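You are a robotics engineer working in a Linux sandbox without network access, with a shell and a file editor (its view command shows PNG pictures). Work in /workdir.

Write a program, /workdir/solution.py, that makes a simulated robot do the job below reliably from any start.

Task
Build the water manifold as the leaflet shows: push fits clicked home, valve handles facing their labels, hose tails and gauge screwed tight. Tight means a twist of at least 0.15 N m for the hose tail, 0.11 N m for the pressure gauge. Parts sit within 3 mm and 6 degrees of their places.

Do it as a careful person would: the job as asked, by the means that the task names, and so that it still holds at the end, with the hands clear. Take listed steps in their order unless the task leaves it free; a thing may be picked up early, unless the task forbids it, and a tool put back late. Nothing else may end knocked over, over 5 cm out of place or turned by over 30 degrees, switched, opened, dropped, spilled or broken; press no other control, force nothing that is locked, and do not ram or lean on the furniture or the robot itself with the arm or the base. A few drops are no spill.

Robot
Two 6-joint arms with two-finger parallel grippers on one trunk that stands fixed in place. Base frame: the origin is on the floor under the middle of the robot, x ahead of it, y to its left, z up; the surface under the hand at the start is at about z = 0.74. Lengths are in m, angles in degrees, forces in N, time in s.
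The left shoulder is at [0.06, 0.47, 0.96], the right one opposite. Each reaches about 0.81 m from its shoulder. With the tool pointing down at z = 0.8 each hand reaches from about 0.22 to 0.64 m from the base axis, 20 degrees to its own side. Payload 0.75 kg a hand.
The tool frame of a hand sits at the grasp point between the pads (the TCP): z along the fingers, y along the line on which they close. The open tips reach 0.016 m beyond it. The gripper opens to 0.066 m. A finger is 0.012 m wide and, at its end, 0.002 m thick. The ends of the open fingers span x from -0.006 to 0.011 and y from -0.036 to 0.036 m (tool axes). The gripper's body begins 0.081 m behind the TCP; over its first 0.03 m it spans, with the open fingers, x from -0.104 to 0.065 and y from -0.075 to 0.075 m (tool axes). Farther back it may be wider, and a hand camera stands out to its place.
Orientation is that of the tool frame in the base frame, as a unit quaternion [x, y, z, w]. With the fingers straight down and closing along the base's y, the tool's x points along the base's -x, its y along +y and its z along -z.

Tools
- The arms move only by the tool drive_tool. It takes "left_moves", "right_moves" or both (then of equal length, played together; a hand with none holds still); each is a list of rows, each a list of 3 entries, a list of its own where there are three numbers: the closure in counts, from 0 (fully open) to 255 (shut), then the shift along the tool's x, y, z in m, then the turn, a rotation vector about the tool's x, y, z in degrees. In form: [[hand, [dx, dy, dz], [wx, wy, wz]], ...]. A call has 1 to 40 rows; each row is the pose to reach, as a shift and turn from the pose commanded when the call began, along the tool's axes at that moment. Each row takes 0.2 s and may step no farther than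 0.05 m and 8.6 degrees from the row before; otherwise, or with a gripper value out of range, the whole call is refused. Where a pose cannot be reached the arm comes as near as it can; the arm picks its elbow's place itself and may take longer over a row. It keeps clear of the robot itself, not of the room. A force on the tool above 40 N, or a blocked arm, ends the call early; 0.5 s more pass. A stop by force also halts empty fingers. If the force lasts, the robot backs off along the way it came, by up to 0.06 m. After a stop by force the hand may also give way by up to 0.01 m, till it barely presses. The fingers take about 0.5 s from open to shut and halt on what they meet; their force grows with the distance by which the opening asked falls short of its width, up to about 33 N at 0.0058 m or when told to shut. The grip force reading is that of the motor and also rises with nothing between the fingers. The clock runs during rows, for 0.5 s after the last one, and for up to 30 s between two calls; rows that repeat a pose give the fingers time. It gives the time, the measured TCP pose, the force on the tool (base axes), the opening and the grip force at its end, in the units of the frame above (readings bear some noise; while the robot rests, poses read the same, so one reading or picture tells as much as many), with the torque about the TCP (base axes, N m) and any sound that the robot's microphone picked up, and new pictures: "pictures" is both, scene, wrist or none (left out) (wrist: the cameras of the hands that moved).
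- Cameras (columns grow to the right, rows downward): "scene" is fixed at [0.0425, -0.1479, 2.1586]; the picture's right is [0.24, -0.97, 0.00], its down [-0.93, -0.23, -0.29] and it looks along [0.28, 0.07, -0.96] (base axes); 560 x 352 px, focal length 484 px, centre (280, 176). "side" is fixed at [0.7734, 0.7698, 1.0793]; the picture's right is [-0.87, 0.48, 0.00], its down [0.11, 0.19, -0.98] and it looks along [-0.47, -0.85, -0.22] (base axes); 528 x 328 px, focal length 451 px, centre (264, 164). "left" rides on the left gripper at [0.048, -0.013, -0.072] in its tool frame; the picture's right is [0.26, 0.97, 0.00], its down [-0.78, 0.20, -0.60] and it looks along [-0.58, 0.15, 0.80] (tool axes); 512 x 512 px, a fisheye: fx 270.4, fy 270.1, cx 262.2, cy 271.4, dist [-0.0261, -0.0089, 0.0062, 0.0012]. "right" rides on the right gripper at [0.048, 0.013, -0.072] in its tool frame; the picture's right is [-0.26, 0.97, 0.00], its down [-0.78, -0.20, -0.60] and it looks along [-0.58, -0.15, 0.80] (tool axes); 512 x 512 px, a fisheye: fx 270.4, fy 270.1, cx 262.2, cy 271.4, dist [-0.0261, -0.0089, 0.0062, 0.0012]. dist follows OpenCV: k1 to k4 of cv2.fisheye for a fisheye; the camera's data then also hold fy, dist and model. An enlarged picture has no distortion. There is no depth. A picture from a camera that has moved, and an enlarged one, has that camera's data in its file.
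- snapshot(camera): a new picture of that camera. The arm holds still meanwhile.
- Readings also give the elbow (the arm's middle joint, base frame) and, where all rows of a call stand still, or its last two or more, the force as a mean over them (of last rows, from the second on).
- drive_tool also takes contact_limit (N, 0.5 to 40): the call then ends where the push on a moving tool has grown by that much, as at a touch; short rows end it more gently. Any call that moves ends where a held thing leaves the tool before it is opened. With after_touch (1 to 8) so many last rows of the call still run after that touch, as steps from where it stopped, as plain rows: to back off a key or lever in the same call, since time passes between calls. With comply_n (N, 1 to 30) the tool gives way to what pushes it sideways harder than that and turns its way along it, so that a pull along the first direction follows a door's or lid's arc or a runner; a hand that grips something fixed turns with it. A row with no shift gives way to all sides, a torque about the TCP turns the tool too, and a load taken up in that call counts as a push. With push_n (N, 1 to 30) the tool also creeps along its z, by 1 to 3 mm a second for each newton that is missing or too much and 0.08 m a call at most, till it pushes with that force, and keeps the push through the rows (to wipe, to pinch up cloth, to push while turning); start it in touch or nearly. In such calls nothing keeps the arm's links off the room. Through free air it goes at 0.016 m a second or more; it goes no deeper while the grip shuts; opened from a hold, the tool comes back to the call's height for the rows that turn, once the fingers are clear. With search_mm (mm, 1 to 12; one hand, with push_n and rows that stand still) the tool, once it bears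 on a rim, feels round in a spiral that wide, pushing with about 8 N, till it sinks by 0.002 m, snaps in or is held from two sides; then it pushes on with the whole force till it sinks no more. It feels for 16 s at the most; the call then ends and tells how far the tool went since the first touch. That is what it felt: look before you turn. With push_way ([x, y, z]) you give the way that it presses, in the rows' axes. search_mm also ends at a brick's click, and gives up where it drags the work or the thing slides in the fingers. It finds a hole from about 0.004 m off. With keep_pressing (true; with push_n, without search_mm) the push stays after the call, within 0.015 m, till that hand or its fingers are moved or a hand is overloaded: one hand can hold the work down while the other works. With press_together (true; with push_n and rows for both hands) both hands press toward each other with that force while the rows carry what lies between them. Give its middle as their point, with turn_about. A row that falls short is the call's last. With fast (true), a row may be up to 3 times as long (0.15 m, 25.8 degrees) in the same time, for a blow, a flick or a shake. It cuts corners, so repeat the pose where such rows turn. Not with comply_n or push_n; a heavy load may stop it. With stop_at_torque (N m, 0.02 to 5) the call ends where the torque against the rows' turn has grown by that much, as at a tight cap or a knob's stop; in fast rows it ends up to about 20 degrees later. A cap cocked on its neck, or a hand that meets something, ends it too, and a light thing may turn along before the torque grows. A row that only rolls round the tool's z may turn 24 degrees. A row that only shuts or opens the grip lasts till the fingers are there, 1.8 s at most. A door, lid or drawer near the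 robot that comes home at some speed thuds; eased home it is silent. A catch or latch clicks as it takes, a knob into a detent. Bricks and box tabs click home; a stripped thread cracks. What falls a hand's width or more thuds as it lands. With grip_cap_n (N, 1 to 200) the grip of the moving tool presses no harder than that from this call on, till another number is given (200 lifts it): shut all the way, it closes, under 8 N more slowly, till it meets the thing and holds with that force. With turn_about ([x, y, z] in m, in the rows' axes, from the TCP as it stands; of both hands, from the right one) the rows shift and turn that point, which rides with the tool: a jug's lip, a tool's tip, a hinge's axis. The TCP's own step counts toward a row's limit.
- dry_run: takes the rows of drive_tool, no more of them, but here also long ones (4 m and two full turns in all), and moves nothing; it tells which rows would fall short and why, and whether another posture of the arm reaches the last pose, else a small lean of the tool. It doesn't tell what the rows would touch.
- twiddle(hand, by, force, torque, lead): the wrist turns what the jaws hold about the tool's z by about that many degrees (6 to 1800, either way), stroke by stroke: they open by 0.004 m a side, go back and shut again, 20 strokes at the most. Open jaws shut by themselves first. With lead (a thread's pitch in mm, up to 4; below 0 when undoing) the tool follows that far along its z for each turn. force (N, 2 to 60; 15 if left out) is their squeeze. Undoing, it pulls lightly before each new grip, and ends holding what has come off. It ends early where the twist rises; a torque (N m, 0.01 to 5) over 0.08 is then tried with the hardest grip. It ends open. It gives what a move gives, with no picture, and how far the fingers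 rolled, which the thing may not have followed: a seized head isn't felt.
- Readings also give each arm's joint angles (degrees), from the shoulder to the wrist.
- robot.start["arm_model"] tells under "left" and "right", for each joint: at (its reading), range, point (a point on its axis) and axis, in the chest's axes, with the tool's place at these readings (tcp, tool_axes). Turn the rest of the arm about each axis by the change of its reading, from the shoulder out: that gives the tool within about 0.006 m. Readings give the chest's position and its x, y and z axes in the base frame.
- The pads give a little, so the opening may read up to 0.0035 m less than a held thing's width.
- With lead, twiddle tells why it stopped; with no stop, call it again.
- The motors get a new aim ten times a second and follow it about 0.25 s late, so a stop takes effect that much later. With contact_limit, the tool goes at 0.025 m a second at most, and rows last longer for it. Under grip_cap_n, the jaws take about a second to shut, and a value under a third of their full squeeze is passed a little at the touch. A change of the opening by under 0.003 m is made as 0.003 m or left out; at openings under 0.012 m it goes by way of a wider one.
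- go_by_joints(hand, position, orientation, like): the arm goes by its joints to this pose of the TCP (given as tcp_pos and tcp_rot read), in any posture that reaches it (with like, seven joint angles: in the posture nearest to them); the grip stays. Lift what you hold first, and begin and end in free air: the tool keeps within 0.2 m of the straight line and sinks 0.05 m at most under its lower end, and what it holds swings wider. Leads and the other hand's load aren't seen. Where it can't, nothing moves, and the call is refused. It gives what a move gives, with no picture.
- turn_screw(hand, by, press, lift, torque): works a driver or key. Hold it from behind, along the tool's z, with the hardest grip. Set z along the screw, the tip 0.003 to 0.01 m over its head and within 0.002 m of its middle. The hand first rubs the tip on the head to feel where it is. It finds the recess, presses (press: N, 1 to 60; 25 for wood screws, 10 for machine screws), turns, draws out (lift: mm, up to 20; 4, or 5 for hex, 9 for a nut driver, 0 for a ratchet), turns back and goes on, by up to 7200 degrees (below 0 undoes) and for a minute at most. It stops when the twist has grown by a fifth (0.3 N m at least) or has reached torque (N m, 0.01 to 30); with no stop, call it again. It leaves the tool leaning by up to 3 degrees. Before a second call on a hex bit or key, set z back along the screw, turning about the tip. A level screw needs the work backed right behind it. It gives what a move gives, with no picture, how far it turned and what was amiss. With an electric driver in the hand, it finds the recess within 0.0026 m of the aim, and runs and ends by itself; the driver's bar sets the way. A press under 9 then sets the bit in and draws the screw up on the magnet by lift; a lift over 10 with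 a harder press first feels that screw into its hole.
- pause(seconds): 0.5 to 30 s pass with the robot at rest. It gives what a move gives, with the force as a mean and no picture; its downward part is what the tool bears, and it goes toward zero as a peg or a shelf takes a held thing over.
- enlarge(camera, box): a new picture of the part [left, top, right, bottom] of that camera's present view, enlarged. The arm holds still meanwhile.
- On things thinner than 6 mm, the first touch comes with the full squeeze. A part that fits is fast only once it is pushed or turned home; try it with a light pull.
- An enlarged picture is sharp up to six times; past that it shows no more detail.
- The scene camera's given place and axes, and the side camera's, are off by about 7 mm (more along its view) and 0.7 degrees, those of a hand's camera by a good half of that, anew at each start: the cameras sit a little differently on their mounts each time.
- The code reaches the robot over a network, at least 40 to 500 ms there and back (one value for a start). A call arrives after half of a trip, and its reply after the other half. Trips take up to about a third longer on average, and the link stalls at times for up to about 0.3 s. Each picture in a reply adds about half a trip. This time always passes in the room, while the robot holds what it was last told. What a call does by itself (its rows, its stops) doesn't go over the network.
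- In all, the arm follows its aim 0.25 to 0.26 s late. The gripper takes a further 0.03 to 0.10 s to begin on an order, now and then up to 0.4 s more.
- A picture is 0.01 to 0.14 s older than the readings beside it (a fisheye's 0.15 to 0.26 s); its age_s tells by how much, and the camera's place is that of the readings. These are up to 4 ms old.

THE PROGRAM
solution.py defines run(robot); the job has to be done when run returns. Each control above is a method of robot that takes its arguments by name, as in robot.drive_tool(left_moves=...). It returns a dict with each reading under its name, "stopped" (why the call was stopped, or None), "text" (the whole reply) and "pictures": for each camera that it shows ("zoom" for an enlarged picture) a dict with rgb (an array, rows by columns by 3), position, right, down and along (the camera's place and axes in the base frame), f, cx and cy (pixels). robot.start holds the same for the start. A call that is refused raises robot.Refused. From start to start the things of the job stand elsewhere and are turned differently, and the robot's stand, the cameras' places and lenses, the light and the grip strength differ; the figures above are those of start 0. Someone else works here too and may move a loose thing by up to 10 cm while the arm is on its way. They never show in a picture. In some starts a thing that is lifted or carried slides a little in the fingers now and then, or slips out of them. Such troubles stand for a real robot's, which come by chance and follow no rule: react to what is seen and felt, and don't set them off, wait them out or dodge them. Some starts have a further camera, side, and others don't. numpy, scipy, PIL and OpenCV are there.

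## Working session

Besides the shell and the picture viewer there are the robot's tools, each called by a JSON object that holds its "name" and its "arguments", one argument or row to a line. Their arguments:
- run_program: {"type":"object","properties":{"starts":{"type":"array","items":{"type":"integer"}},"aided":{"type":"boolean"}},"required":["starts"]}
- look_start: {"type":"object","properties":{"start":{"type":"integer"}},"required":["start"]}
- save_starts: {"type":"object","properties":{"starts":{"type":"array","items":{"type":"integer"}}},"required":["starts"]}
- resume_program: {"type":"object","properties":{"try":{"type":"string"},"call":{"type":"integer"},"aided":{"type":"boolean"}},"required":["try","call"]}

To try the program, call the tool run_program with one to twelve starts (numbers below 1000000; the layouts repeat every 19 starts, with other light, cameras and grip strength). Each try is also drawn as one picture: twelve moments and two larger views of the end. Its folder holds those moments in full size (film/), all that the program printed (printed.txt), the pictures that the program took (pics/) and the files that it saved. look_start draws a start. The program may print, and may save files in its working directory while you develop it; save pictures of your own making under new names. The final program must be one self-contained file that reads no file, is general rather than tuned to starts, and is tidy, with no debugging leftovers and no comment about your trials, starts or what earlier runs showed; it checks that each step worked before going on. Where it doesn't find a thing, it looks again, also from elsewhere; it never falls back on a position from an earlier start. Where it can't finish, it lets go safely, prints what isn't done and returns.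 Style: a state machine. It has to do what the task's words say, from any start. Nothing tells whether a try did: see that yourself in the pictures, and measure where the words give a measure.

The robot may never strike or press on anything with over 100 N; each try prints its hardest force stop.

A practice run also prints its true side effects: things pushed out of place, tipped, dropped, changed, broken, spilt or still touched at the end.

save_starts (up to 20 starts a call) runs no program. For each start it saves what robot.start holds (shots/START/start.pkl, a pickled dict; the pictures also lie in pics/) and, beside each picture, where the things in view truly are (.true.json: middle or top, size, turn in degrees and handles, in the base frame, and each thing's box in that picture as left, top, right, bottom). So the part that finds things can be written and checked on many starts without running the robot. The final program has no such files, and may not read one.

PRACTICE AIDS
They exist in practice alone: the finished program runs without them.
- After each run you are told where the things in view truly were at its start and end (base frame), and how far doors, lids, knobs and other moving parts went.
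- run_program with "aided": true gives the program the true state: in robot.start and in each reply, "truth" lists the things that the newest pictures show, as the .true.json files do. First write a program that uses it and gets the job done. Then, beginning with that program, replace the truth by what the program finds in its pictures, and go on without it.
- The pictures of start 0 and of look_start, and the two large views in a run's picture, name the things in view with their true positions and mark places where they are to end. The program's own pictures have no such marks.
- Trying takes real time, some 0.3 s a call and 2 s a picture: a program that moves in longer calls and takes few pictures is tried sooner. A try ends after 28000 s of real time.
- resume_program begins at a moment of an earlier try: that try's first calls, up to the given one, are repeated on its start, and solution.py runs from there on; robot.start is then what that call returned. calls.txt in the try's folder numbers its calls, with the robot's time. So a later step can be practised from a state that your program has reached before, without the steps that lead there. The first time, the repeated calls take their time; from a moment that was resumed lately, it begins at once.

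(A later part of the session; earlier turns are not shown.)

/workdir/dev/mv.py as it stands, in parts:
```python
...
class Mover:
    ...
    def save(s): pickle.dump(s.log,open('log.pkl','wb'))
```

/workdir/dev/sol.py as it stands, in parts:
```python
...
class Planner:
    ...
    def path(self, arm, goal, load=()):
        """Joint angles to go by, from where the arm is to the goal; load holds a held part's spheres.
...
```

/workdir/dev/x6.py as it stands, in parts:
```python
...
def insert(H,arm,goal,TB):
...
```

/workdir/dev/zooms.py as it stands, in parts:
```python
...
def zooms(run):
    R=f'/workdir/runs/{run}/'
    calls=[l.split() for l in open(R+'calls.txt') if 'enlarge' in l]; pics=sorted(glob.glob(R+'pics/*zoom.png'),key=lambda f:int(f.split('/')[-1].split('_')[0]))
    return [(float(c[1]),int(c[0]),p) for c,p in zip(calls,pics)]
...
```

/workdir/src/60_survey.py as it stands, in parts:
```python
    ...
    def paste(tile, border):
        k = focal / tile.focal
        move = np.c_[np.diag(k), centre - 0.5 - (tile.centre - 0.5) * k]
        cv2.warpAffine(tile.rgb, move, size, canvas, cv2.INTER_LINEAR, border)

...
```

{"name": "run_program", "arguments": {
  "starts": [9006,9008,9010,9011,9012,9014,9015,9016,9018,9020,9021,9023]
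}}

```text
start 9006: the program ran to its end; ended at 1835 s after 934 calls; force stops 0; side effects: none; picture: runs/050_start9006/film.png
truly, at the start (base frame, m): strainer washer middle [0.349, -0.437, 0.761], turned 147.0 degrees; strainer washer middle [0.567, -0.247, 0.761], turned 163.0 degrees; strainer washer middle [0.363, -0.345, 0.761], turned -136.0 degrees; short riser pipe middle [0.345, 0.218, 0.765], turned -24.0 degrees; red valve middle [0.58, 0.034, 0.768], turned -67.0 degrees; hose tail middle [0.413, 0.263, 0.767], turned 23.0 degrees; medium riser pipe middle [0.291, 0.173, 0.764], turned -38.0 degrees; blue valve middle [0.395, 0.35, 0.768], turned -115.0 degrees; hose tail middle [0.326, 0.021, 0.767], turned -51.0 degrees; long riser pipe middle [0.591, 0.174, 0.764], turned -74.0 degrees; yellow valve middle [0.358, 0.105, 0.768], turned -17.0 degrees; hose tail middle [0.31, -0.339, 0.767], turned 97.0 degrees; gauge adaptor middle [0.37, -0.223, 0.769], turned 29.0 degrees; pressure gauge middle [0.642, -0.31, 0.758], turned 144.0 degrees; manifold pipe middle [0.465, -0.04, 0.786], turned -90.0 degrees; manifold work board middle [0.445, -0.04, 0.752], turned -90.0 degrees
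truly, at the end (base frame, m): strainer washer middle [0.477, -0.083, 0.936], turned 59.0 degrees; strainer washer middle [0.476, 0.088, 0.901], turned 117.0 degrees; strainer washer middle [0.476, 0.003, 0.918], turned 85.0 degrees; short riser pipe middle [0.477, 0.088, 0.829], turned -179.0 degrees; red valve middle [0.468, 0.088, 0.87], turned -90.0 degrees; hose tail middle [0.476, 0.003, 0.934], turned 114.0 degrees; medium riser pipe middle [0.477, 0.003, 0.838], turned -165.0 degrees; blue valve middle [0.468, 0.003, 0.887], turned -90.0 degrees; hose tail middle [0.476, -0.082, 0.952], turned 112.0 degrees; long riser pipe middle [0.477, -0.082, 0.847], turned -176.0 degrees; yellow valve middle [0.468, -0.081, 0.905], turned -93.0 degrees; hose tail middle [0.476, 0.088, 0.917], turned 127.0 degrees; gauge adaptor middle [0.476, -0.167, 0.824], turned -156.0 degrees; pressure gauge middle [0.475, -0.167, 0.857], turned 71.0 degrees
hose tail on the yellow valve: tight, with a twist of about 0.21 N m
hose tail on the blue valve: tight, with a twist of about 0.18 N m
hose tail on the red valve: tight, with a twist of about 0.20 N m
pressure gauge: tight, with a twist of about 0.28 N m
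The manifold is built.

start 9008: the program ran to its end; ended at 1803 s after 1046 calls; force stops 0; side effects: none; picture: runs/050_start9008/film.png
truly, at the start (base frame, m): strainer washer middle [0.593, -0.269, 0.761], turned 94.0 degrees; strainer washer middle [0.418, -0.4, 0.761], turned 114.0 degrees; strainer washer middle [0.354, -0.437, 0.761], turned 116.0 degrees; short riser pipe middle [0.564, 0.342, 0.764], turned 43.0 degrees; red valve middle [0.48, 0.325, 0.768], turned 5.0 degrees; hose tail middle [0.292, -0.121, 0.767], turned 136.0 degrees; medium riser pipe middle [0.477, 0.178, 0.788], turned 72.0 degrees; blue valve middle [0.357, 0.311, 0.768], turned 154.0 degrees; hose tail middle [0.383, -0.172, 0.767], turned -39.0 degrees; long riser pipe middle [0.361, -0.038, 0.765], turned 177.0 degrees; yellow valve middle [0.315, 0.223, 0.768], turned 5.0 degrees; hose tail middle [0.357, -0.223, 0.767], turned 119.0 degrees; gauge adaptor middle [0.392, -0.326, 0.774], turned -15.0 degrees; pressure gauge middle [0.649, -0.301, 0.758], turned -126.0 degrees; manifold pipe middle [0.465, -0.04, 0.786], turned -90.0 degrees; manifold work board middle [0.445, -0.04, 0.752], turned -90.0 degrees
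truly, at the end (base frame, m): strainer washer middle [0.478, 0.087, 0.901], turned 148.0 degrees; strainer washer middle [0.476, -0.084, 0.936], turned 27.0 degrees; short riser pipe middle [0.478, 0.087, 0.829], turned 135.0 degrees; red valve middle [0.469, 0.087, 0.87], turned -90.0 degrees; hose tail middle [0.478, 0.002, 0.934], turned 67.0 degrees; medium riser pipe middle [0.477, 0.002, 0.838], turned 137.0 degrees; blue valve middle [0.469, 0.002, 0.887], turned -90.0 degrees; hose tail middle [0.476, -0.083, 0.952], turned 40.0 degrees; long riser pipe middle [0.477, -0.083, 0.847], turned 148.0 degrees; yellow valve middle [0.469, -0.083, 0.906], turned -93.0 degrees; hose tail middle [0.478, 0.087, 0.917], turned 139.0 degrees; gauge adaptor middle [0.477, -0.168, 0.824], turned -43.0 degrees; pressure gauge middle [0.476, -0.168, 0.856], turned 4.0 degrees
strainer washer on the blue valve: the right arm was stopped in row 6 (right hand): the held thing left the tool; the commanded pose is now the measured one
hose tail on the yellow valve: tight, with a twist of about 0.20 N m
hose tail on the blue valve: tight, with a twist of about 0.16 N m
hose tail on the red valve: tight, with a twist of about 0.18 N m
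pressure gauge: the pressure gauge is not where it was seen
pressure gauge: tight, with a twist of about 0.25 N m
The manifold is built.

start 9010: the program ran to its end; ended at 1537 s after 984 calls; force stops 0; side effects: none; picture: runs/050_start9010/film.png
truly, at the start (base frame, m): strainer washer middle [0.466, -0.378, 0.761], turned -83.0 degrees; strainer washer middle [0.613, -0.156, 0.761], turned -31.0 degrees; strainer washer middle [0.541, -0.212, 0.762], turned 64.0 degrees; short riser pipe middle [0.512, 0.458, 0.753], turned -64.0 degrees; red valve middle [0.677, 0.3, 0.763], turned -1.0 degrees; hose tail middle [0.427, 0.117, 0.767], turned 20.0 degrees; medium riser pipe middle [0.346, 0.209, 0.765], turned 163.0 degrees; blue valve middle [0.633, 0.436, 0.756], turned 89.0 degrees; hose tail middle [0.374, -0.064, 0.767], turned -120.0 degrees; long riser pipe middle [0.402, 0.275, 0.764], turned -59.0 degrees; yellow valve middle [0.629, 0.136, 0.768], turned 82.0 degrees; hose tail middle [0.378, -0.318, 0.767], turned -5.0 degrees; gauge adaptor middle [0.413, -0.19, 0.769], turned 165.0 degrees; pressure gauge middle [0.543, -0.366, 0.772], turned -180.0 degrees; manifold pipe middle [0.515, 0.01, 0.786], turned -90.0 degrees; manifold work board middle [0.495, 0.01, 0.752], turned -90.0 degrees
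truly, at the end (base frame, m): strainer washer middle [0.526, 0.139, 0.901], turned -149.0 degrees; strainer washer middle [0.526, 0.053, 0.918], turned -69.0 degrees; strainer washer middle [0.528, -0.032, 0.936], turned 16.0 degrees; short riser pipe middle [0.527, 0.138, 0.829], turned 7.0 degrees; red valve middle [0.519, 0.138, 0.87], turned -90.0 degrees; hose tail middle [0.527, 0.054, 0.934], turned -160.0 degrees; medium riser pipe middle [0.527, 0.053, 0.838], turned -180.0 degrees; blue valve middle [0.519, 0.053, 0.887], turned -89.0 degrees; hose tail middle [0.527, -0.031, 0.952], turned 30.0 degrees; long riser pipe middle [0.527, -0.032, 0.847], turned -174.0 degrees; yellow valve middle [0.519, -0.032, 0.905], turned -88.0 degrees; hose tail middle [0.527, 0.139, 0.917], turned 112.0 degrees; gauge adaptor middle [0.527, -0.117, 0.824], turned 166.0 degrees; pressure gauge middle [0.526, -0.116, 0.857], turned -157.0 degrees
hose tail on the yellow valve: tight, with a twist of about 0.22 N m
hose tail on the blue valve: tight, with a twist of about 0.19 N m
hose tail on the red valve: tight, with a twist of about 0.21 N m
pressure gauge: tight, with a twist of about 0.28 N m
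The manifold is built.

start 9011: the program ran to its end; ended at 1483 s after 900 calls; force stops 0; side effects: none; picture: runs/050_start9011/film.png
truly, at the start (base frame, m): strainer washer middle [0.36, -0.023, 0.761], turned -58.0 degrees; strainer washer middle [0.335, -0.075, 0.761], turned -127.0 degrees; strainer washer middle [0.335, -0.261, 0.761], turned 11.0 degrees; short riser pipe middle [0.293, 0.152, 0.764], turned 22.0 degrees; red valve middle [0.324, 0.372, 0.768], turned 31.0 degrees; hose tail middle [0.321, -0.177, 0.767], turned 17.0 degrees; medium riser pipe middle [0.371, 0.068, 0.764], turned -108.0 degrees; blue valve middle [0.346, 0.276, 0.768], turned -180.0 degrees; hose tail middle [0.289, -0.033, 0.767], turned -42.0 degrees; long riser pipe middle [0.556, 0.441, 0.764], turned -4.0 degrees; yellow valve middle [0.586, 0.189, 0.768], turned -100.0 degrees; hose tail middle [0.295, 0.025, 0.767], turned -92.0 degrees; gauge adaptor middle [0.386, -0.305, 0.769], turned -87.0 degrees; pressure gauge middle [0.478, -0.228, 0.771], turned 80.0 degrees; manifold pipe middle [0.465, 0.06, 0.786], turned -90.0 degrees; manifold work board middle [0.445, 0.06, 0.752], turned -90.0 degrees
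truly, at the end (base frame, m): strainer washer middle [0.477, 0.187, 0.901], turned -39.0 degrees; strainer washer middle [0.476, 0.102, 0.918], turned -118.0 degrees; strainer washer middle [0.476, 0.018, 0.936], turned -19.0 degrees; short riser pipe middle [0.477, 0.188, 0.829], turned 61.0 degrees; red valve middle [0.469, 0.187, 0.87], turned -90.0 degrees; hose tail middle [0.477, 0.187, 0.917], turned 29.0 degrees; medium riser pipe middle [0.477, 0.103, 0.838], turned -163.0 degrees; blue valve middle [0.469, 0.103, 0.887], turned -92.0 degrees; hose tail middle [0.476, 0.103, 0.934], turned -78.0 degrees; long riser pipe middle [0.477, 0.018, 0.847], turned -165.0 degrees; yellow valve middle [0.468, 0.018, 0.906], turned -90.0 degrees; hose tail middle [0.476, 0.018, 0.952], turned 116.0 degrees; gauge adaptor middle [0.476, -0.067, 0.824], turned -151.0 degrees; pressure gauge middle [0.476, -0.067, 0.857], turned -58.0 degrees
hose tail on the yellow valve: tight, with a twist of about 0.18 N m
hose tail on the blue valve: tight, with a twist of about 0.19 N m
hose tail on the red valve: tight, with a twist of about 0.22 N m
pressure gauge: tight, with a twist of about 0.22 N m
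The manifold is built.

start 9012: the program ran to its end; ended at 1745 s after 1006 calls; force stops 0; side effects: none; picture: runs/050_start9012/film.png
truly, at the start (base frame, m): strainer washer middle [0.446, -0.309, 0.749], turned -172.0 degrees; strainer washer middle [0.42, -0.007, 0.761], turned 112.0 degrees; strainer washer middle [0.403, -0.052, 0.761], turned -9.0 degrees; short riser pipe middle [0.45, 0.492, 0.764], turned 27.0 degrees; red valve middle [0.546, 0.508, 0.768], turned 16.0 degrees; hose tail middle [0.412, 0.313, 0.767], turned -101.0 degrees; medium riser pipe middle [0.57, 0.424, 0.765], turned -98.0 degrees; blue valve middle [0.367, 0.261, 0.768], turned 117.0 degrees; hose tail middle [0.352, 0.347, 0.767], turned -130.0 degrees; long riser pipe middle [0.634, 0.492, 0.764], turned -176.0 degrees; yellow valve middle [0.623, 0.296, 0.768], turned 48.0 degrees; hose tail middle [0.357, 0.021, 0.767], turned 121.0 degrees; gauge adaptor middle [0.607, -0.063, 0.769], turned 138.0 degrees; pressure gauge middle [0.589, -0.198, 0.77], turned 37.0 degrees; manifold pipe middle [0.515, 0.11, 0.786], turned -90.0 degrees; manifold work board middle [0.495, 0.11, 0.752], turned -90.0 degrees
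truly, at the end (base frame, m): strainer washer middle [0.528, 0.067, 0.936], turned -17.0 degrees; strainer washer middle [0.527, 0.236, 0.901], turned 108.0 degrees; strainer washer middle [0.527, 0.152, 0.918], turned -31.0 degrees; short riser pipe middle [0.527, 0.237, 0.829], turned 90.0 degrees; red valve middle [0.519, 0.237, 0.871], turned -90.0 degrees; hose tail middle [0.527, 0.152, 0.934], turned 116.0 degrees; medium riser pipe middle [0.527, 0.152, 0.838], turned 171.0 degrees; blue valve middle [0.519, 0.152, 0.887], turned -90.0 degrees; hose tail middle [0.528, 0.237, 0.917], turned 70.0 degrees; long riser pipe middle [0.527, 0.067, 0.847], turned 166.0 degrees; yellow valve middle [0.519, 0.067, 0.906], turned -90.0 degrees; hose tail middle [0.527, 0.067, 0.952], turned 176.0 degrees; gauge adaptor middle [0.526, -0.018, 0.824], turned -172.0 degrees; pressure gauge middle [0.526, -0.018, 0.857], turned -13.0 degrees
hose tail on the yellow valve: tight, with a twist of about 0.19 N m
hose tail on the blue valve: tight, with a twist of about 0.18 N m
hose tail on the red valve: tight, with a twist of about 0.26 N m
pressure gauge: tight, with a twist of about 0.21 N m
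The manifold is built.

start 9014: the program ran to its end; ended at 1817 s after 1018 calls; force stops 0; side effects: none; picture: runs/050_start9014/film.png
truly, at the start (base frame, m): strainer washer middle [0.572, -0.154, 0.761], turned -112.0 degrees; strainer washer middle [0.29, -0.2, 0.761], turned 153.0 degrees; strainer washer middle [0.271, -0.12, 0.75], turned -146.0 degrees; short riser pipe middle [0.605, 0.258, 0.764], turned -33.0 degrees; red valve middle [0.329, 0.19, 0.768], turned 10.0 degrees; hose tail middle [0.288, 0.06, 0.767], turned -101.0 degrees; medium riser pipe middle [0.577, 0.092, 0.765], turned -47.0 degrees; blue valve middle [0.318, 0.319, 0.768], turned -22.0 degrees; hose tail middle [0.29, -0.038, 0.767], turned 169.0 degrees; long riser pipe middle [0.632, 0.175, 0.76], turned -149.0 degrees; yellow valve middle [0.473, 0.422, 0.761], turned 102.0 degrees; hose tail middle [0.358, -0.288, 0.767], turned 44.0 degrees; gauge adaptor middle [0.358, -0.193, 0.769], turned 105.0 degrees; pressure gauge middle [0.573, -0.305, 0.77], turned 108.0 degrees; manifold pipe middle [0.465, 0.01, 0.786], turned -90.0 degrees; manifold work board middle [0.445, 0.01, 0.752], turned -90.0 degrees
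truly, at the end (base frame, m): strainer washer middle [0.477, 0.053, 0.918], turned -162.0 degrees; strainer washer middle [0.478, 0.138, 0.901], turned 152.0 degrees; strainer washer middle [0.476, -0.032, 0.936], turned 40.0 degrees; short riser pipe middle [0.477, 0.138, 0.829], turned 89.0 degrees; red valve middle [0.469, 0.138, 0.871], turned -90.0 degrees; hose tail middle [0.476, 0.053, 0.934], turned 146.0 degrees; medium riser pipe middle [0.477, 0.053, 0.838], turned -146.0 degrees; blue valve middle [0.468, 0.053, 0.887], turned -90.0 degrees; hose tail middle [0.476, -0.032, 0.952], turned 58.0 degrees; long riser pipe middle [0.477, -0.032, 0.847], turned -41.0 degrees; yellow valve middle [0.468, -0.032, 0.905], turned -90.0 degrees; hose tail middle [0.477, 0.138, 0.917], turned 42.0 degrees; gauge adaptor middle [0.477, -0.117, 0.824], turned -121.0 degrees; pressure gauge middle [0.477, -0.117, 0.856], turned -3.0 degrees
hose tail on the yellow valve: tight, with a twist of about 0.21 N m
hose tail on the blue valve: tight, with a twist of about 0.17 N m
hose tail on the red valve: tight, with a twist of about 0.29 N m
pressure gauge: tight, with a twist of about 0.25 N m
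The manifold is built.

start 9015: the program ran to its end; ended at 1612 s after 1059 calls; force stops 0; side effects: none; picture: runs/050_start9015/film.png
truly, at the start (base frame, m): strainer washer middle [0.317, -0.213, 0.761], turned 164.0 degrees; strainer washer middle [0.285, -0.122, 0.761], turned 131.0 degrees; strainer washer middle [0.338, -0.258, 0.761], turned -104.0 degrees; short riser pipe middle [0.606, 0.141, 0.764], turned 34.0 degrees; red valve middle [0.457, 0.401, 0.768], turned -149.0 degrees; hose tail middle [0.611, 0.263, 0.761], turned 5.0 degrees; medium riser pipe middle [0.638, 0.533, 0.753], turned -119.0 degrees; blue valve middle [0.308, 0.229, 0.768], turned 3.0 degrees; hose tail middle [0.352, -0.127, 0.767], turned -100.0 degrees; long riser pipe middle [0.35, 0.313, 0.765], turned 158.0 degrees; yellow valve middle [0.311, 0.157, 0.768], turned 108.0 degrees; hose tail middle [0.314, -0.025, 0.767], turned 2.0 degrees; gauge adaptor middle [0.374, -0.368, 0.757], turned -90.0 degrees; pressure gauge middle [0.471, -0.416, 0.758], turned -146.0 degrees; manifold pipe middle [0.465, 0.06, 0.786], turned -90.0 degrees; manifold work board middle [0.445, 0.06, 0.752], turned -90.0 degrees
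truly, at the end (base frame, m): strainer washer middle [0.477, 0.103, 0.918], turned 90.0 degrees; strainer washer middle [0.477, 0.188, 0.901], turned 120.0 degrees; strainer washer middle [0.477, 0.018, 0.936], turned -39.0 degrees; short riser pipe middle [0.477, 0.188, 0.829], turned 45.0 degrees; red valve middle [0.469, 0.188, 0.87], turned -90.0 degrees; hose tail middle [0.477, 0.188, 0.917], turned 130.0 degrees; medium riser pipe middle [0.477, 0.103, 0.838], turned -106.0 degrees; blue valve middle [0.469, 0.103, 0.887], turned -90.0 degrees; hose tail middle [0.477, 0.103, 0.934], turned 73.0 degrees; long riser pipe middle [0.477, 0.018, 0.847], turned -151.0 degrees; yellow valve middle [0.469, 0.018, 0.905], turned -90.0 degrees; hose tail middle [0.477, 0.018, 0.952], turned 148.0 degrees; gauge adaptor middle [0.477, -0.067, 0.824], turned -43.0 degrees; pressure gauge middle [0.476, -0.067, 0.856], turned -17.0 degrees
hose tail on the yellow valve: tight, with a twist of about 0.19 N m
hose tail on the blue valve: tight, with a twist of about 0.24 N m
hose tail on the red valve: tight, with a twist of about 0.23 N m
pressure gauge: tight, with a twist of about 0.23 N m
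The manifold is built.

start 9016: the program ran to its end; ended at 1723 s after 1020 calls; force stops 0; side effects: none; picture: runs/050_start9016/film.png
truly, at the start (base frame, m): strainer washer middle [0.431, -0.152, 0.761], turned -169.0 degrees; strainer washer middle [0.402, -0.203, 0.761], turned -43.0 degrees; strainer washer middle [0.41, -0.293, 0.761], turned -140.0 degrees; short riser pipe middle [0.425, 0.191, 0.765], turned 81.0 degrees; red valve middle [0.391, 0.479, 0.765], turned 83.0 degrees; hose tail middle [0.305, 0.106, 0.755], turned 172.0 degrees; medium riser pipe middle [0.507, 0.558, 0.753], turned 75.0 degrees; blue valve middle [0.345, 0.352, 0.768], turned 56.0 degrees; hose tail middle [0.326, -0.081, 0.761], turned -149.0 degrees; long riser pipe middle [0.384, 0.248, 0.765], turned 69.0 degrees; yellow valve middle [0.616, 0.175, 0.768], turned -76.0 degrees; hose tail middle [0.368, 0.193, 0.767], turned 36.0 degrees; gauge adaptor middle [0.46, -0.26, 0.774], turned -90.0 degrees; pressure gauge middle [0.503, -0.334, 0.77], turned 0.0 degrees; manifold pipe middle [0.515, 0.06, 0.786], turned -90.0 degrees; manifold work board middle [0.495, 0.06, 0.752], turned -90.0 degrees
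truly, at the end (base frame, m): strainer washer middle [0.527, 0.187, 0.901], turned -174.0 degrees; strainer washer middle [0.527, 0.018, 0.936], turned 1.0 degrees; strainer washer middle [0.527, 0.102, 0.918], turned 111.0 degrees; short riser pipe middle [0.527, 0.187, 0.829], turned -180.0 degrees; red valve middle [0.519, 0.187, 0.87], turned -90.0 degrees; hose tail middle [0.526, 0.102, 0.934], turned 72.0 degrees; medium riser pipe middle [0.527, 0.102, 0.838], turned -87.0 degrees; blue valve middle [0.518, 0.102, 0.887], turned -90.0 degrees; hose tail middle [0.527, 0.187, 0.917], turned 110.0 degrees; long riser pipe middle [0.527, 0.017, 0.847], turned 135.0 degrees; yellow valve middle [0.518, 0.017, 0.905], turned -90.0 degrees; hose tail middle [0.526, 0.017, 0.952], turned 69.0 degrees; gauge adaptor middle [0.526, -0.068, 0.824], turned -108.0 degrees; pressure gauge middle [0.526, -0.068, 0.856], turned -102.0 degrees
strainer washer on the blue valve: it does not sit in its place
hose tail on the yellow valve: tight, with a twist of about 0.23 N m
hose tail on the blue valve: tight, with a twist of about 0.18 N m
hose tail on the red valve: tight, with a twist of about 0.20 N m
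pressure gauge: tight, with a twist of about 0.26 N m
The manifold is built.

start 9018: the program ran to its end; ended at 1976 s after 1188 calls; force stops 0; side effects: none; picture: runs/050_start9018/film.png
truly, at the start (base frame, m): strainer washer middle [0.347, -0.22, 0.761], turned -10.0 degrees; strainer washer middle [0.363, -0.41, 0.761], turned 9.0 degrees; strainer washer middle [0.363, -0.164, 0.761], turned -48.0 degrees; short riser pipe middle [0.39, 0.099, 0.765], turned -123.0 degrees; red valve middle [0.612, 0.247, 0.768], turned 49.0 degrees; hose tail middle [0.329, 0.22, 0.761], turned 140.0 degrees; medium riser pipe middle [0.384, 0.276, 0.765], turned 46.0 degrees; blue valve middle [0.634, 0.037, 0.768], turned -160.0 degrees; hose tail middle [0.307, -0.103, 0.755], turned -153.0 degrees; long riser pipe middle [0.575, 0.369, 0.753], turned -121.0 degrees; yellow valve middle [0.314, 0.101, 0.761], turned -176.0 degrees; hose tail middle [0.345, -0.269, 0.767], turned 151.0 degrees; gauge adaptor middle [0.644, -0.305, 0.769], turned -93.0 degrees; pressure gauge middle [0.649, -0.352, 0.77], turned 94.0 degrees; manifold pipe middle [0.515, -0.09, 0.786], turned -90.0 degrees; manifold work board middle [0.495, -0.09, 0.752], turned -90.0 degrees
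truly, at the end (base frame, m): strainer washer middle [0.527, -0.047, 0.918], turned 29.0 degrees; strainer washer middle [0.527, -0.133, 0.936], turned 66.0 degrees; strainer washer middle [0.526, 0.038, 0.901], turned -53.0 degrees; short riser pipe middle [0.527, 0.038, 0.829], turned 179.0 degrees; red valve middle [0.518, 0.038, 0.871], turned -90.0 degrees; hose tail middle [0.526, 0.038, 0.917], turned 131.0 degrees; medium riser pipe middle [0.527, -0.047, 0.838], turned 163.0 degrees; blue valve middle [0.519, -0.047, 0.887], turned -89.0 degrees; hose tail middle [0.527, -0.047, 0.934], turned 161.0 degrees; long riser pipe middle [0.527, -0.132, 0.847], turned -106.0 degrees; yellow valve middle [0.518, -0.132, 0.905], turned -89.0 degrees; hose tail middle [0.527, -0.132, 0.952], turned 130.0 degrees; gauge adaptor middle [0.526, -0.217, 0.824], turned 144.0 degrees; pressure gauge middle [0.526, -0.217, 0.856], turned 87.0 degrees
strainer washer on the red valve: the strainer washer is not where it was seen
hose tail on the yellow valve: tight, with a twist of about 0.20 N m
hose tail on the blue valve: tight, with a twist of about 0.23 N m
hose tail on the red valve: tight, with a twist of about 0.17 N m
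pressure gauge: tight, with a twist of about 0.26 N m
The manifold is built.

start 9020: the program ran to its end; ended at 1860 s after 1180 calls; force stops 0; side effects: none; picture: runs/050_start9020/film.png
truly, at the start (base frame, m): strainer washer middle [0.413, -0.17, 0.761], turned -146.0 degrees; strainer washer middle [0.349, -0.124, 0.761], turned -4.0 degrees; strainer washer middle [0.334, -0.188, 0.761], turned 63.0 degrees; short riser pipe middle [0.621, 0.21, 0.764], turned -41.0 degrees; red valve middle [0.605, 0.334, 0.768], turned 106.0 degrees; hose tail middle [0.661, 0.089, 0.761], turned 38.0 degrees; medium riser pipe middle [0.436, 0.177, 0.765], turned 12.0 degrees; blue valve middle [0.344, 0.324, 0.768], turned -54.0 degrees; hose tail middle [0.326, 0.255, 0.759], turned 171.0 degrees; long riser pipe middle [0.44, 0.402, 0.764], turned 32.0 degrees; yellow valve middle [0.517, 0.362, 0.768], turned 95.0 degrees; hose tail middle [0.388, -0.272, 0.767], turned -84.0 degrees; gauge adaptor middle [0.398, -0.445, 0.757], turned 44.0 degrees; pressure gauge middle [0.522, -0.385, 0.77], turned -76.0 degrees; manifold pipe middle [0.515, 0.01, 0.786], turned -90.0 degrees; manifold work board middle [0.495, 0.01, 0.752], turned -90.0 degrees
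truly, at the end (base frame, m): strainer washer middle [0.527, 0.052, 0.918], turned -50.0 degrees; strainer washer middle [0.527, 0.136, 0.901], turned -1.0 degrees; short riser pipe middle [0.527, 0.137, 0.829], turned 164.0 degrees; red valve middle [0.518, 0.136, 0.87], turned -90.0 degrees; hose tail middle [0.526, -0.033, 0.952], turned 143.0 degrees; medium riser pipe middle [0.526, 0.052, 0.838], turned 127.0 degrees; blue valve middle [0.518, 0.052, 0.887], turned -91.0 degrees; hose tail middle [0.526, 0.052, 0.934], turned 168.0 degrees; long riser pipe middle [0.526, -0.033, 0.847], turned -176.0 degrees; yellow valve middle [0.518, -0.034, 0.905], turned -89.0 degrees; hose tail middle [0.526, 0.136, 0.917], turned 94.0 degrees; gauge adaptor middle [0.526, -0.118, 0.824], turned -26.0 degrees; pressure gauge middle [0.525, -0.118, 0.857], turned -175.0 degrees
red riser: it does not snap in with this end
strainer washer on the red valve: the strainer washer is not where it was seen
hose tail on the yellow valve: tight, with a twist of about 0.19 N m
hose tail on the blue valve: the hose tail is not seen in the hand
hose tail on the blue valve: tight, with a twist of about 0.18 N m
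hose tail on the red valve: tight, with a twist of about 0.19 N m
pressure gauge: tight, with a twist of about 0.23 N m
The manifold is built.

start 9021: the program ran to its end; ended at 2392 s after 1377 calls; force stops 0; side effects: none; picture: runs/050_start9021/film.png
truly, at the start (base frame, m): strainer washer middle [0.361, -0.12, 0.761], turned 179.0 degrees; strainer washer middle [0.364, -0.176, 0.761], turned 30.0 degrees; strainer washer middle [0.449, -0.21, 0.762], turned -8.0 degrees; short riser pipe middle [0.368, 0.338, 0.765], turned -142.0 degrees; red valve middle [0.611, 0.375, 0.768], turned 140.0 degrees; hose tail middle [0.343, 0.008, 0.767], turned -159.0 degrees; medium riser pipe middle [0.407, 0.186, 0.765], turned 165.0 degrees; blue valve middle [0.318, 0.163, 0.765], turned -173.0 degrees; hose tail middle [0.625, 0.114, 0.767], turned -28.0 degrees; long riser pipe middle [0.627, 0.18, 0.764], turned 65.0 degrees; yellow valve middle [0.438, 0.41, 0.767], turned 127.0 degrees; hose tail middle [0.389, -0.303, 0.767], turned 74.0 degrees; gauge adaptor middle [0.46, -0.31, 0.774], turned -90.0 degrees; pressure gauge middle [0.481, -0.374, 0.77], turned 59.0 degrees; manifold pipe middle [0.515, 0.01, 0.786], turned -90.0 degrees; manifold work board middle [0.495, 0.01, 0.752], turned -90.0 degrees
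truly, at the end (base frame, m): strainer washer middle [0.528, 0.137, 0.901], turned 177.0 degrees; strainer washer middle [0.528, 0.052, 0.918], turned 30.0 degrees; strainer washer middle [0.527, -0.033, 0.936], turned -72.0 degrees; short riser pipe middle [0.527, 0.137, 0.829], turned 171.0 degrees; red valve middle [0.519, 0.137, 0.87], turned -90.0 degrees; hose tail middle [0.527, -0.033, 0.952], turned -141.0 degrees; medium riser pipe middle [0.527, 0.052, 0.838], turned 172.0 degrees; blue valve middle [0.519, 0.052, 0.887], turned -90.0 degrees; hose tail middle [0.528, 0.137, 0.917], turned -117.0 degrees; long riser pipe middle [0.527, -0.033, 0.847], turned 155.0 degrees; yellow valve middle [0.519, -0.033, 0.905], turned -91.0 degrees; hose tail middle [0.527, 0.052, 0.934], turned 103.0 degrees; gauge adaptor middle [0.527, -0.118, 0.824], turned -72.0 degrees; pressure gauge middle [0.527, -0.118, 0.856], turned -108.0 degrees
hose tail on the yellow valve: tight, with a twist of about 0.20 N m
hose tail on the blue valve: tight, with a twist of about 0.21 N m
hose tail on the red valve: tight, with a twist of about 0.21 N m
pressure gauge: tight, with a twist of about 0.27 N m
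The manifold is built.

start 9023: the program ran to its end; ended at 2112 s after 1134 calls; force stops 0; side effects: none; picture: runs/050_start9023/film.png
truly, at the start (base frame, m): strainer washer middle [0.393, -0.289, 0.761], turned 130.0 degrees; strainer washer middle [0.502, -0.21, 0.762], turned -55.0 degrees; strainer washer middle [0.415, -0.355, 0.761], turned -172.0 degrees; short riser pipe middle [0.419, 0.015, 0.765], turned -86.0 degrees; red valve middle [0.346, 0.285, 0.768], turned -81.0 degrees; hose tail middle [0.305, -0.189, 0.755], turned -164.0 degrees; medium riser pipe middle [0.65, 0.217, 0.765], turned -13.0 degrees; blue valve middle [0.379, 0.139, 0.768], turned 61.0 degrees; hose tail middle [0.411, -0.119, 0.767], turned 33.0 degrees; long riser pipe middle [0.646, 0.161, 0.764], turned 82.0 degrees; yellow valve middle [0.319, 0.211, 0.761], turned -180.0 degrees; hose tail middle [0.375, -0.055, 0.767], turned 12.0 degrees; gauge adaptor middle [0.642, -0.224, 0.769], turned 172.0 degrees; pressure gauge middle [0.523, -0.366, 0.77], turned 169.0 degrees; manifold pipe middle [0.515, 0.01, 0.786], turned -90.0 degrees; manifold work board middle [0.495, 0.01, 0.752], turned -90.0 degrees
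truly, at the end (base frame, m): strainer washer middle [0.527, 0.052, 0.918], turned -141.0 degrees; strainer washer middle [0.525, -0.034, 0.936], turned -113.0 degrees; strainer washer middle [0.527, 0.137, 0.901], turned 43.0 degrees; short riser pipe middle [0.527, 0.137, 0.829], turned -123.0 degrees; red valve middle [0.519, 0.137, 0.87], turned -90.0 degrees; hose tail middle [0.527, 0.137, 0.917], turned -133.0 degrees; medium riser pipe middle [0.527, 0.052, 0.838], turned -165.0 degrees; blue valve middle [0.519, 0.052, 0.887], turned -90.0 degrees; hose tail middle [0.526, -0.034, 0.952], turned 140.0 degrees; long riser pipe middle [0.527, -0.033, 0.847], turned 165.0 degrees; yellow valve middle [0.518, -0.033, 0.906], turned -92.0 degrees; hose tail middle [0.527, 0.051, 0.934], turned 163.0 degrees; gauge adaptor middle [0.526, -0.118, 0.824], turned 136.0 degrees; pressure gauge middle [0.526, -0.118, 0.857], turned 45.0 degrees
hose tail on the yellow valve: tight, with a twist of about 0.23 N m
hose tail on the blue valve: tight, with a twist of about 0.19 N m
hose tail on the red valve: tight, with a twist of about 0.20 N m
pressure gauge: tight, with a twist of about 0.25 N m
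The manifold is built.
```

View /workdir/runs/050_start9008/film.png

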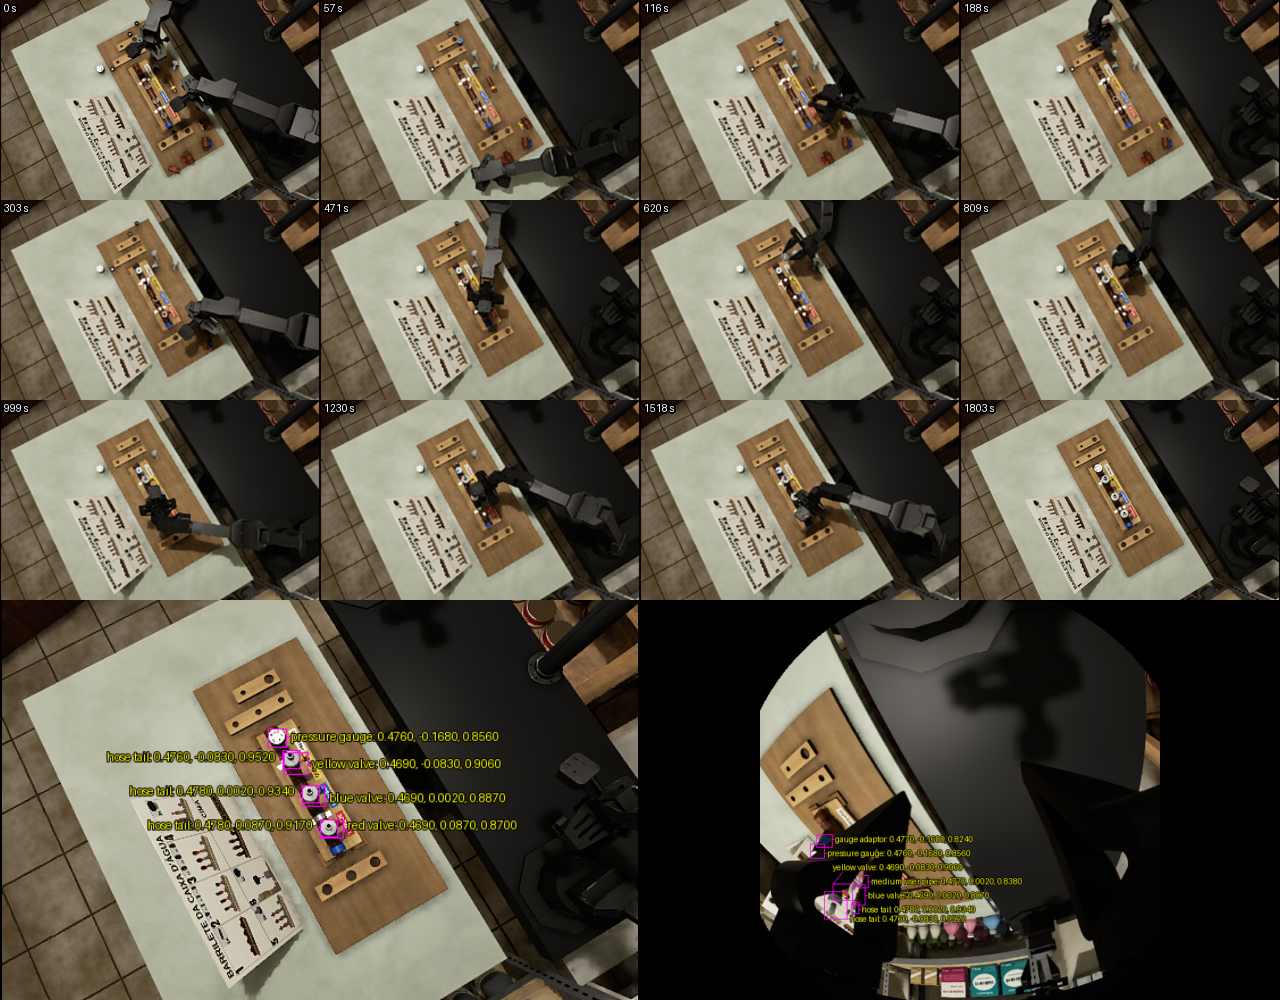

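```bash
cd /workdir && cat dev/zooms.py && ls runs/050_start9008/pics | wc -l && ls runs/050_start9008/pics | tail -5 && sed -n 1,12p runs/050_start9008/calls.txt && ls runs/050_start9008
```

```text
import glob,sys
from PIL import Image, ImageDraw
def zooms(run):
    R=f'/workdir/runs/{run}/'
    calls=[l.split() for l in open(R+'calls.txt') if 'enlarge' in l]; pics=sorted(glob.glob(R+'pics/*zoom.png'),key=lambda f:int(f.split('/')[-1].split('_')[0]))
    return [(float(c[1]),int(c[0]),p) for c,p in zip(calls,pics)]
def at(run,t): return min(zooms(run),key=lambda z:abs(z[0]-t))
def wide(p):
    n=int(p.split('/')[-1].split('_')[0]); d=p.rsplit('/',1)[0]
    return max((f for f in glob.glob(d+'/*left.png')+glob.glob(d+'/*right.png') if int(f.split('/')[-1].split('_')[0])<n),key=lambda f:int(f.split('/')[-1].split('_')[0]))
if __name__=='__main__':
    sel=[at(a.split(':')[0],float(a.split(':')[1])) for a in sys.argv[1:]]
    W=Image.new('RGB',(360*len(sel),720))
    for k,(t,c,p) in enumerate(sel):
        for r,f in enumerate((p,wide(p))):
            im=Image.open(f).convert('RGB').resize((360,360)).point(lambda v:int(255*(v/255)**0.7)).rotate(180); ImageDraw.Draw(im).text((4,4),f'{f[14:]} {t} call {c}',fill=(255,255,0)); W.paste(im,(k*360,r*360))
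    W.save('/workdir/dev/z.png')
576
994_zoom.png
997_right.json
997_right.png
998_zoom.json
998_zoom.png
1 2.7 s go_by_joints
2 4.8 s go_by_joints
3 5.1 s snapshot
4 7.4 s enlarge
5 8.0 s enlarge
6 8.3 s enlarge
7 8.7 s enlarge
8 9.1 s enlarge
9 9.5 s enlarge
10 9.8 s enlarge
11 10.2 s enlarge
12 10.6 s enlarge
calls.txt
film
film.png
pics
printed.txt
solution.py
```

```bash
cd /workdir && cat > /tmp/sheet.py <<'EOF'
import sys; sys.path.insert(0,'/workdir/dev')
from zooms import *
run,a,b,out=sys.argv[1],float(sys.argv[2]),float(sys.argv[3]),sys.argv[4]
sel=[z for z in zooms(run) if a<=z[0]<=b]
sel=[z for z in sel if Image.open(z[2]).size[0]==Image.open(z[2]).size[1]][:40]
W=Image.new('RGB',(160*8,160*((len(sel)+7)//8)))
for k,(t,c,p) in enumerate(sel):
    im=Image.open(p).convert('RGB').resize((160,160)).point(lambda v:int(255*(v/255)**0.7)).rotate(180); ImageDraw.Draw(im).text((4,4),f'{t}',fill=(255,255,0)); W.paste(im,(k%8*160,k//8*160))
W.save(out); print(len(sel))
EOF
python /tmp/sheet.py 050_start9008 430 720 dev/z1.png; python /tmp/sheet.py 050_start9020 560 960 dev/z2.png
```

```text
23
31
```

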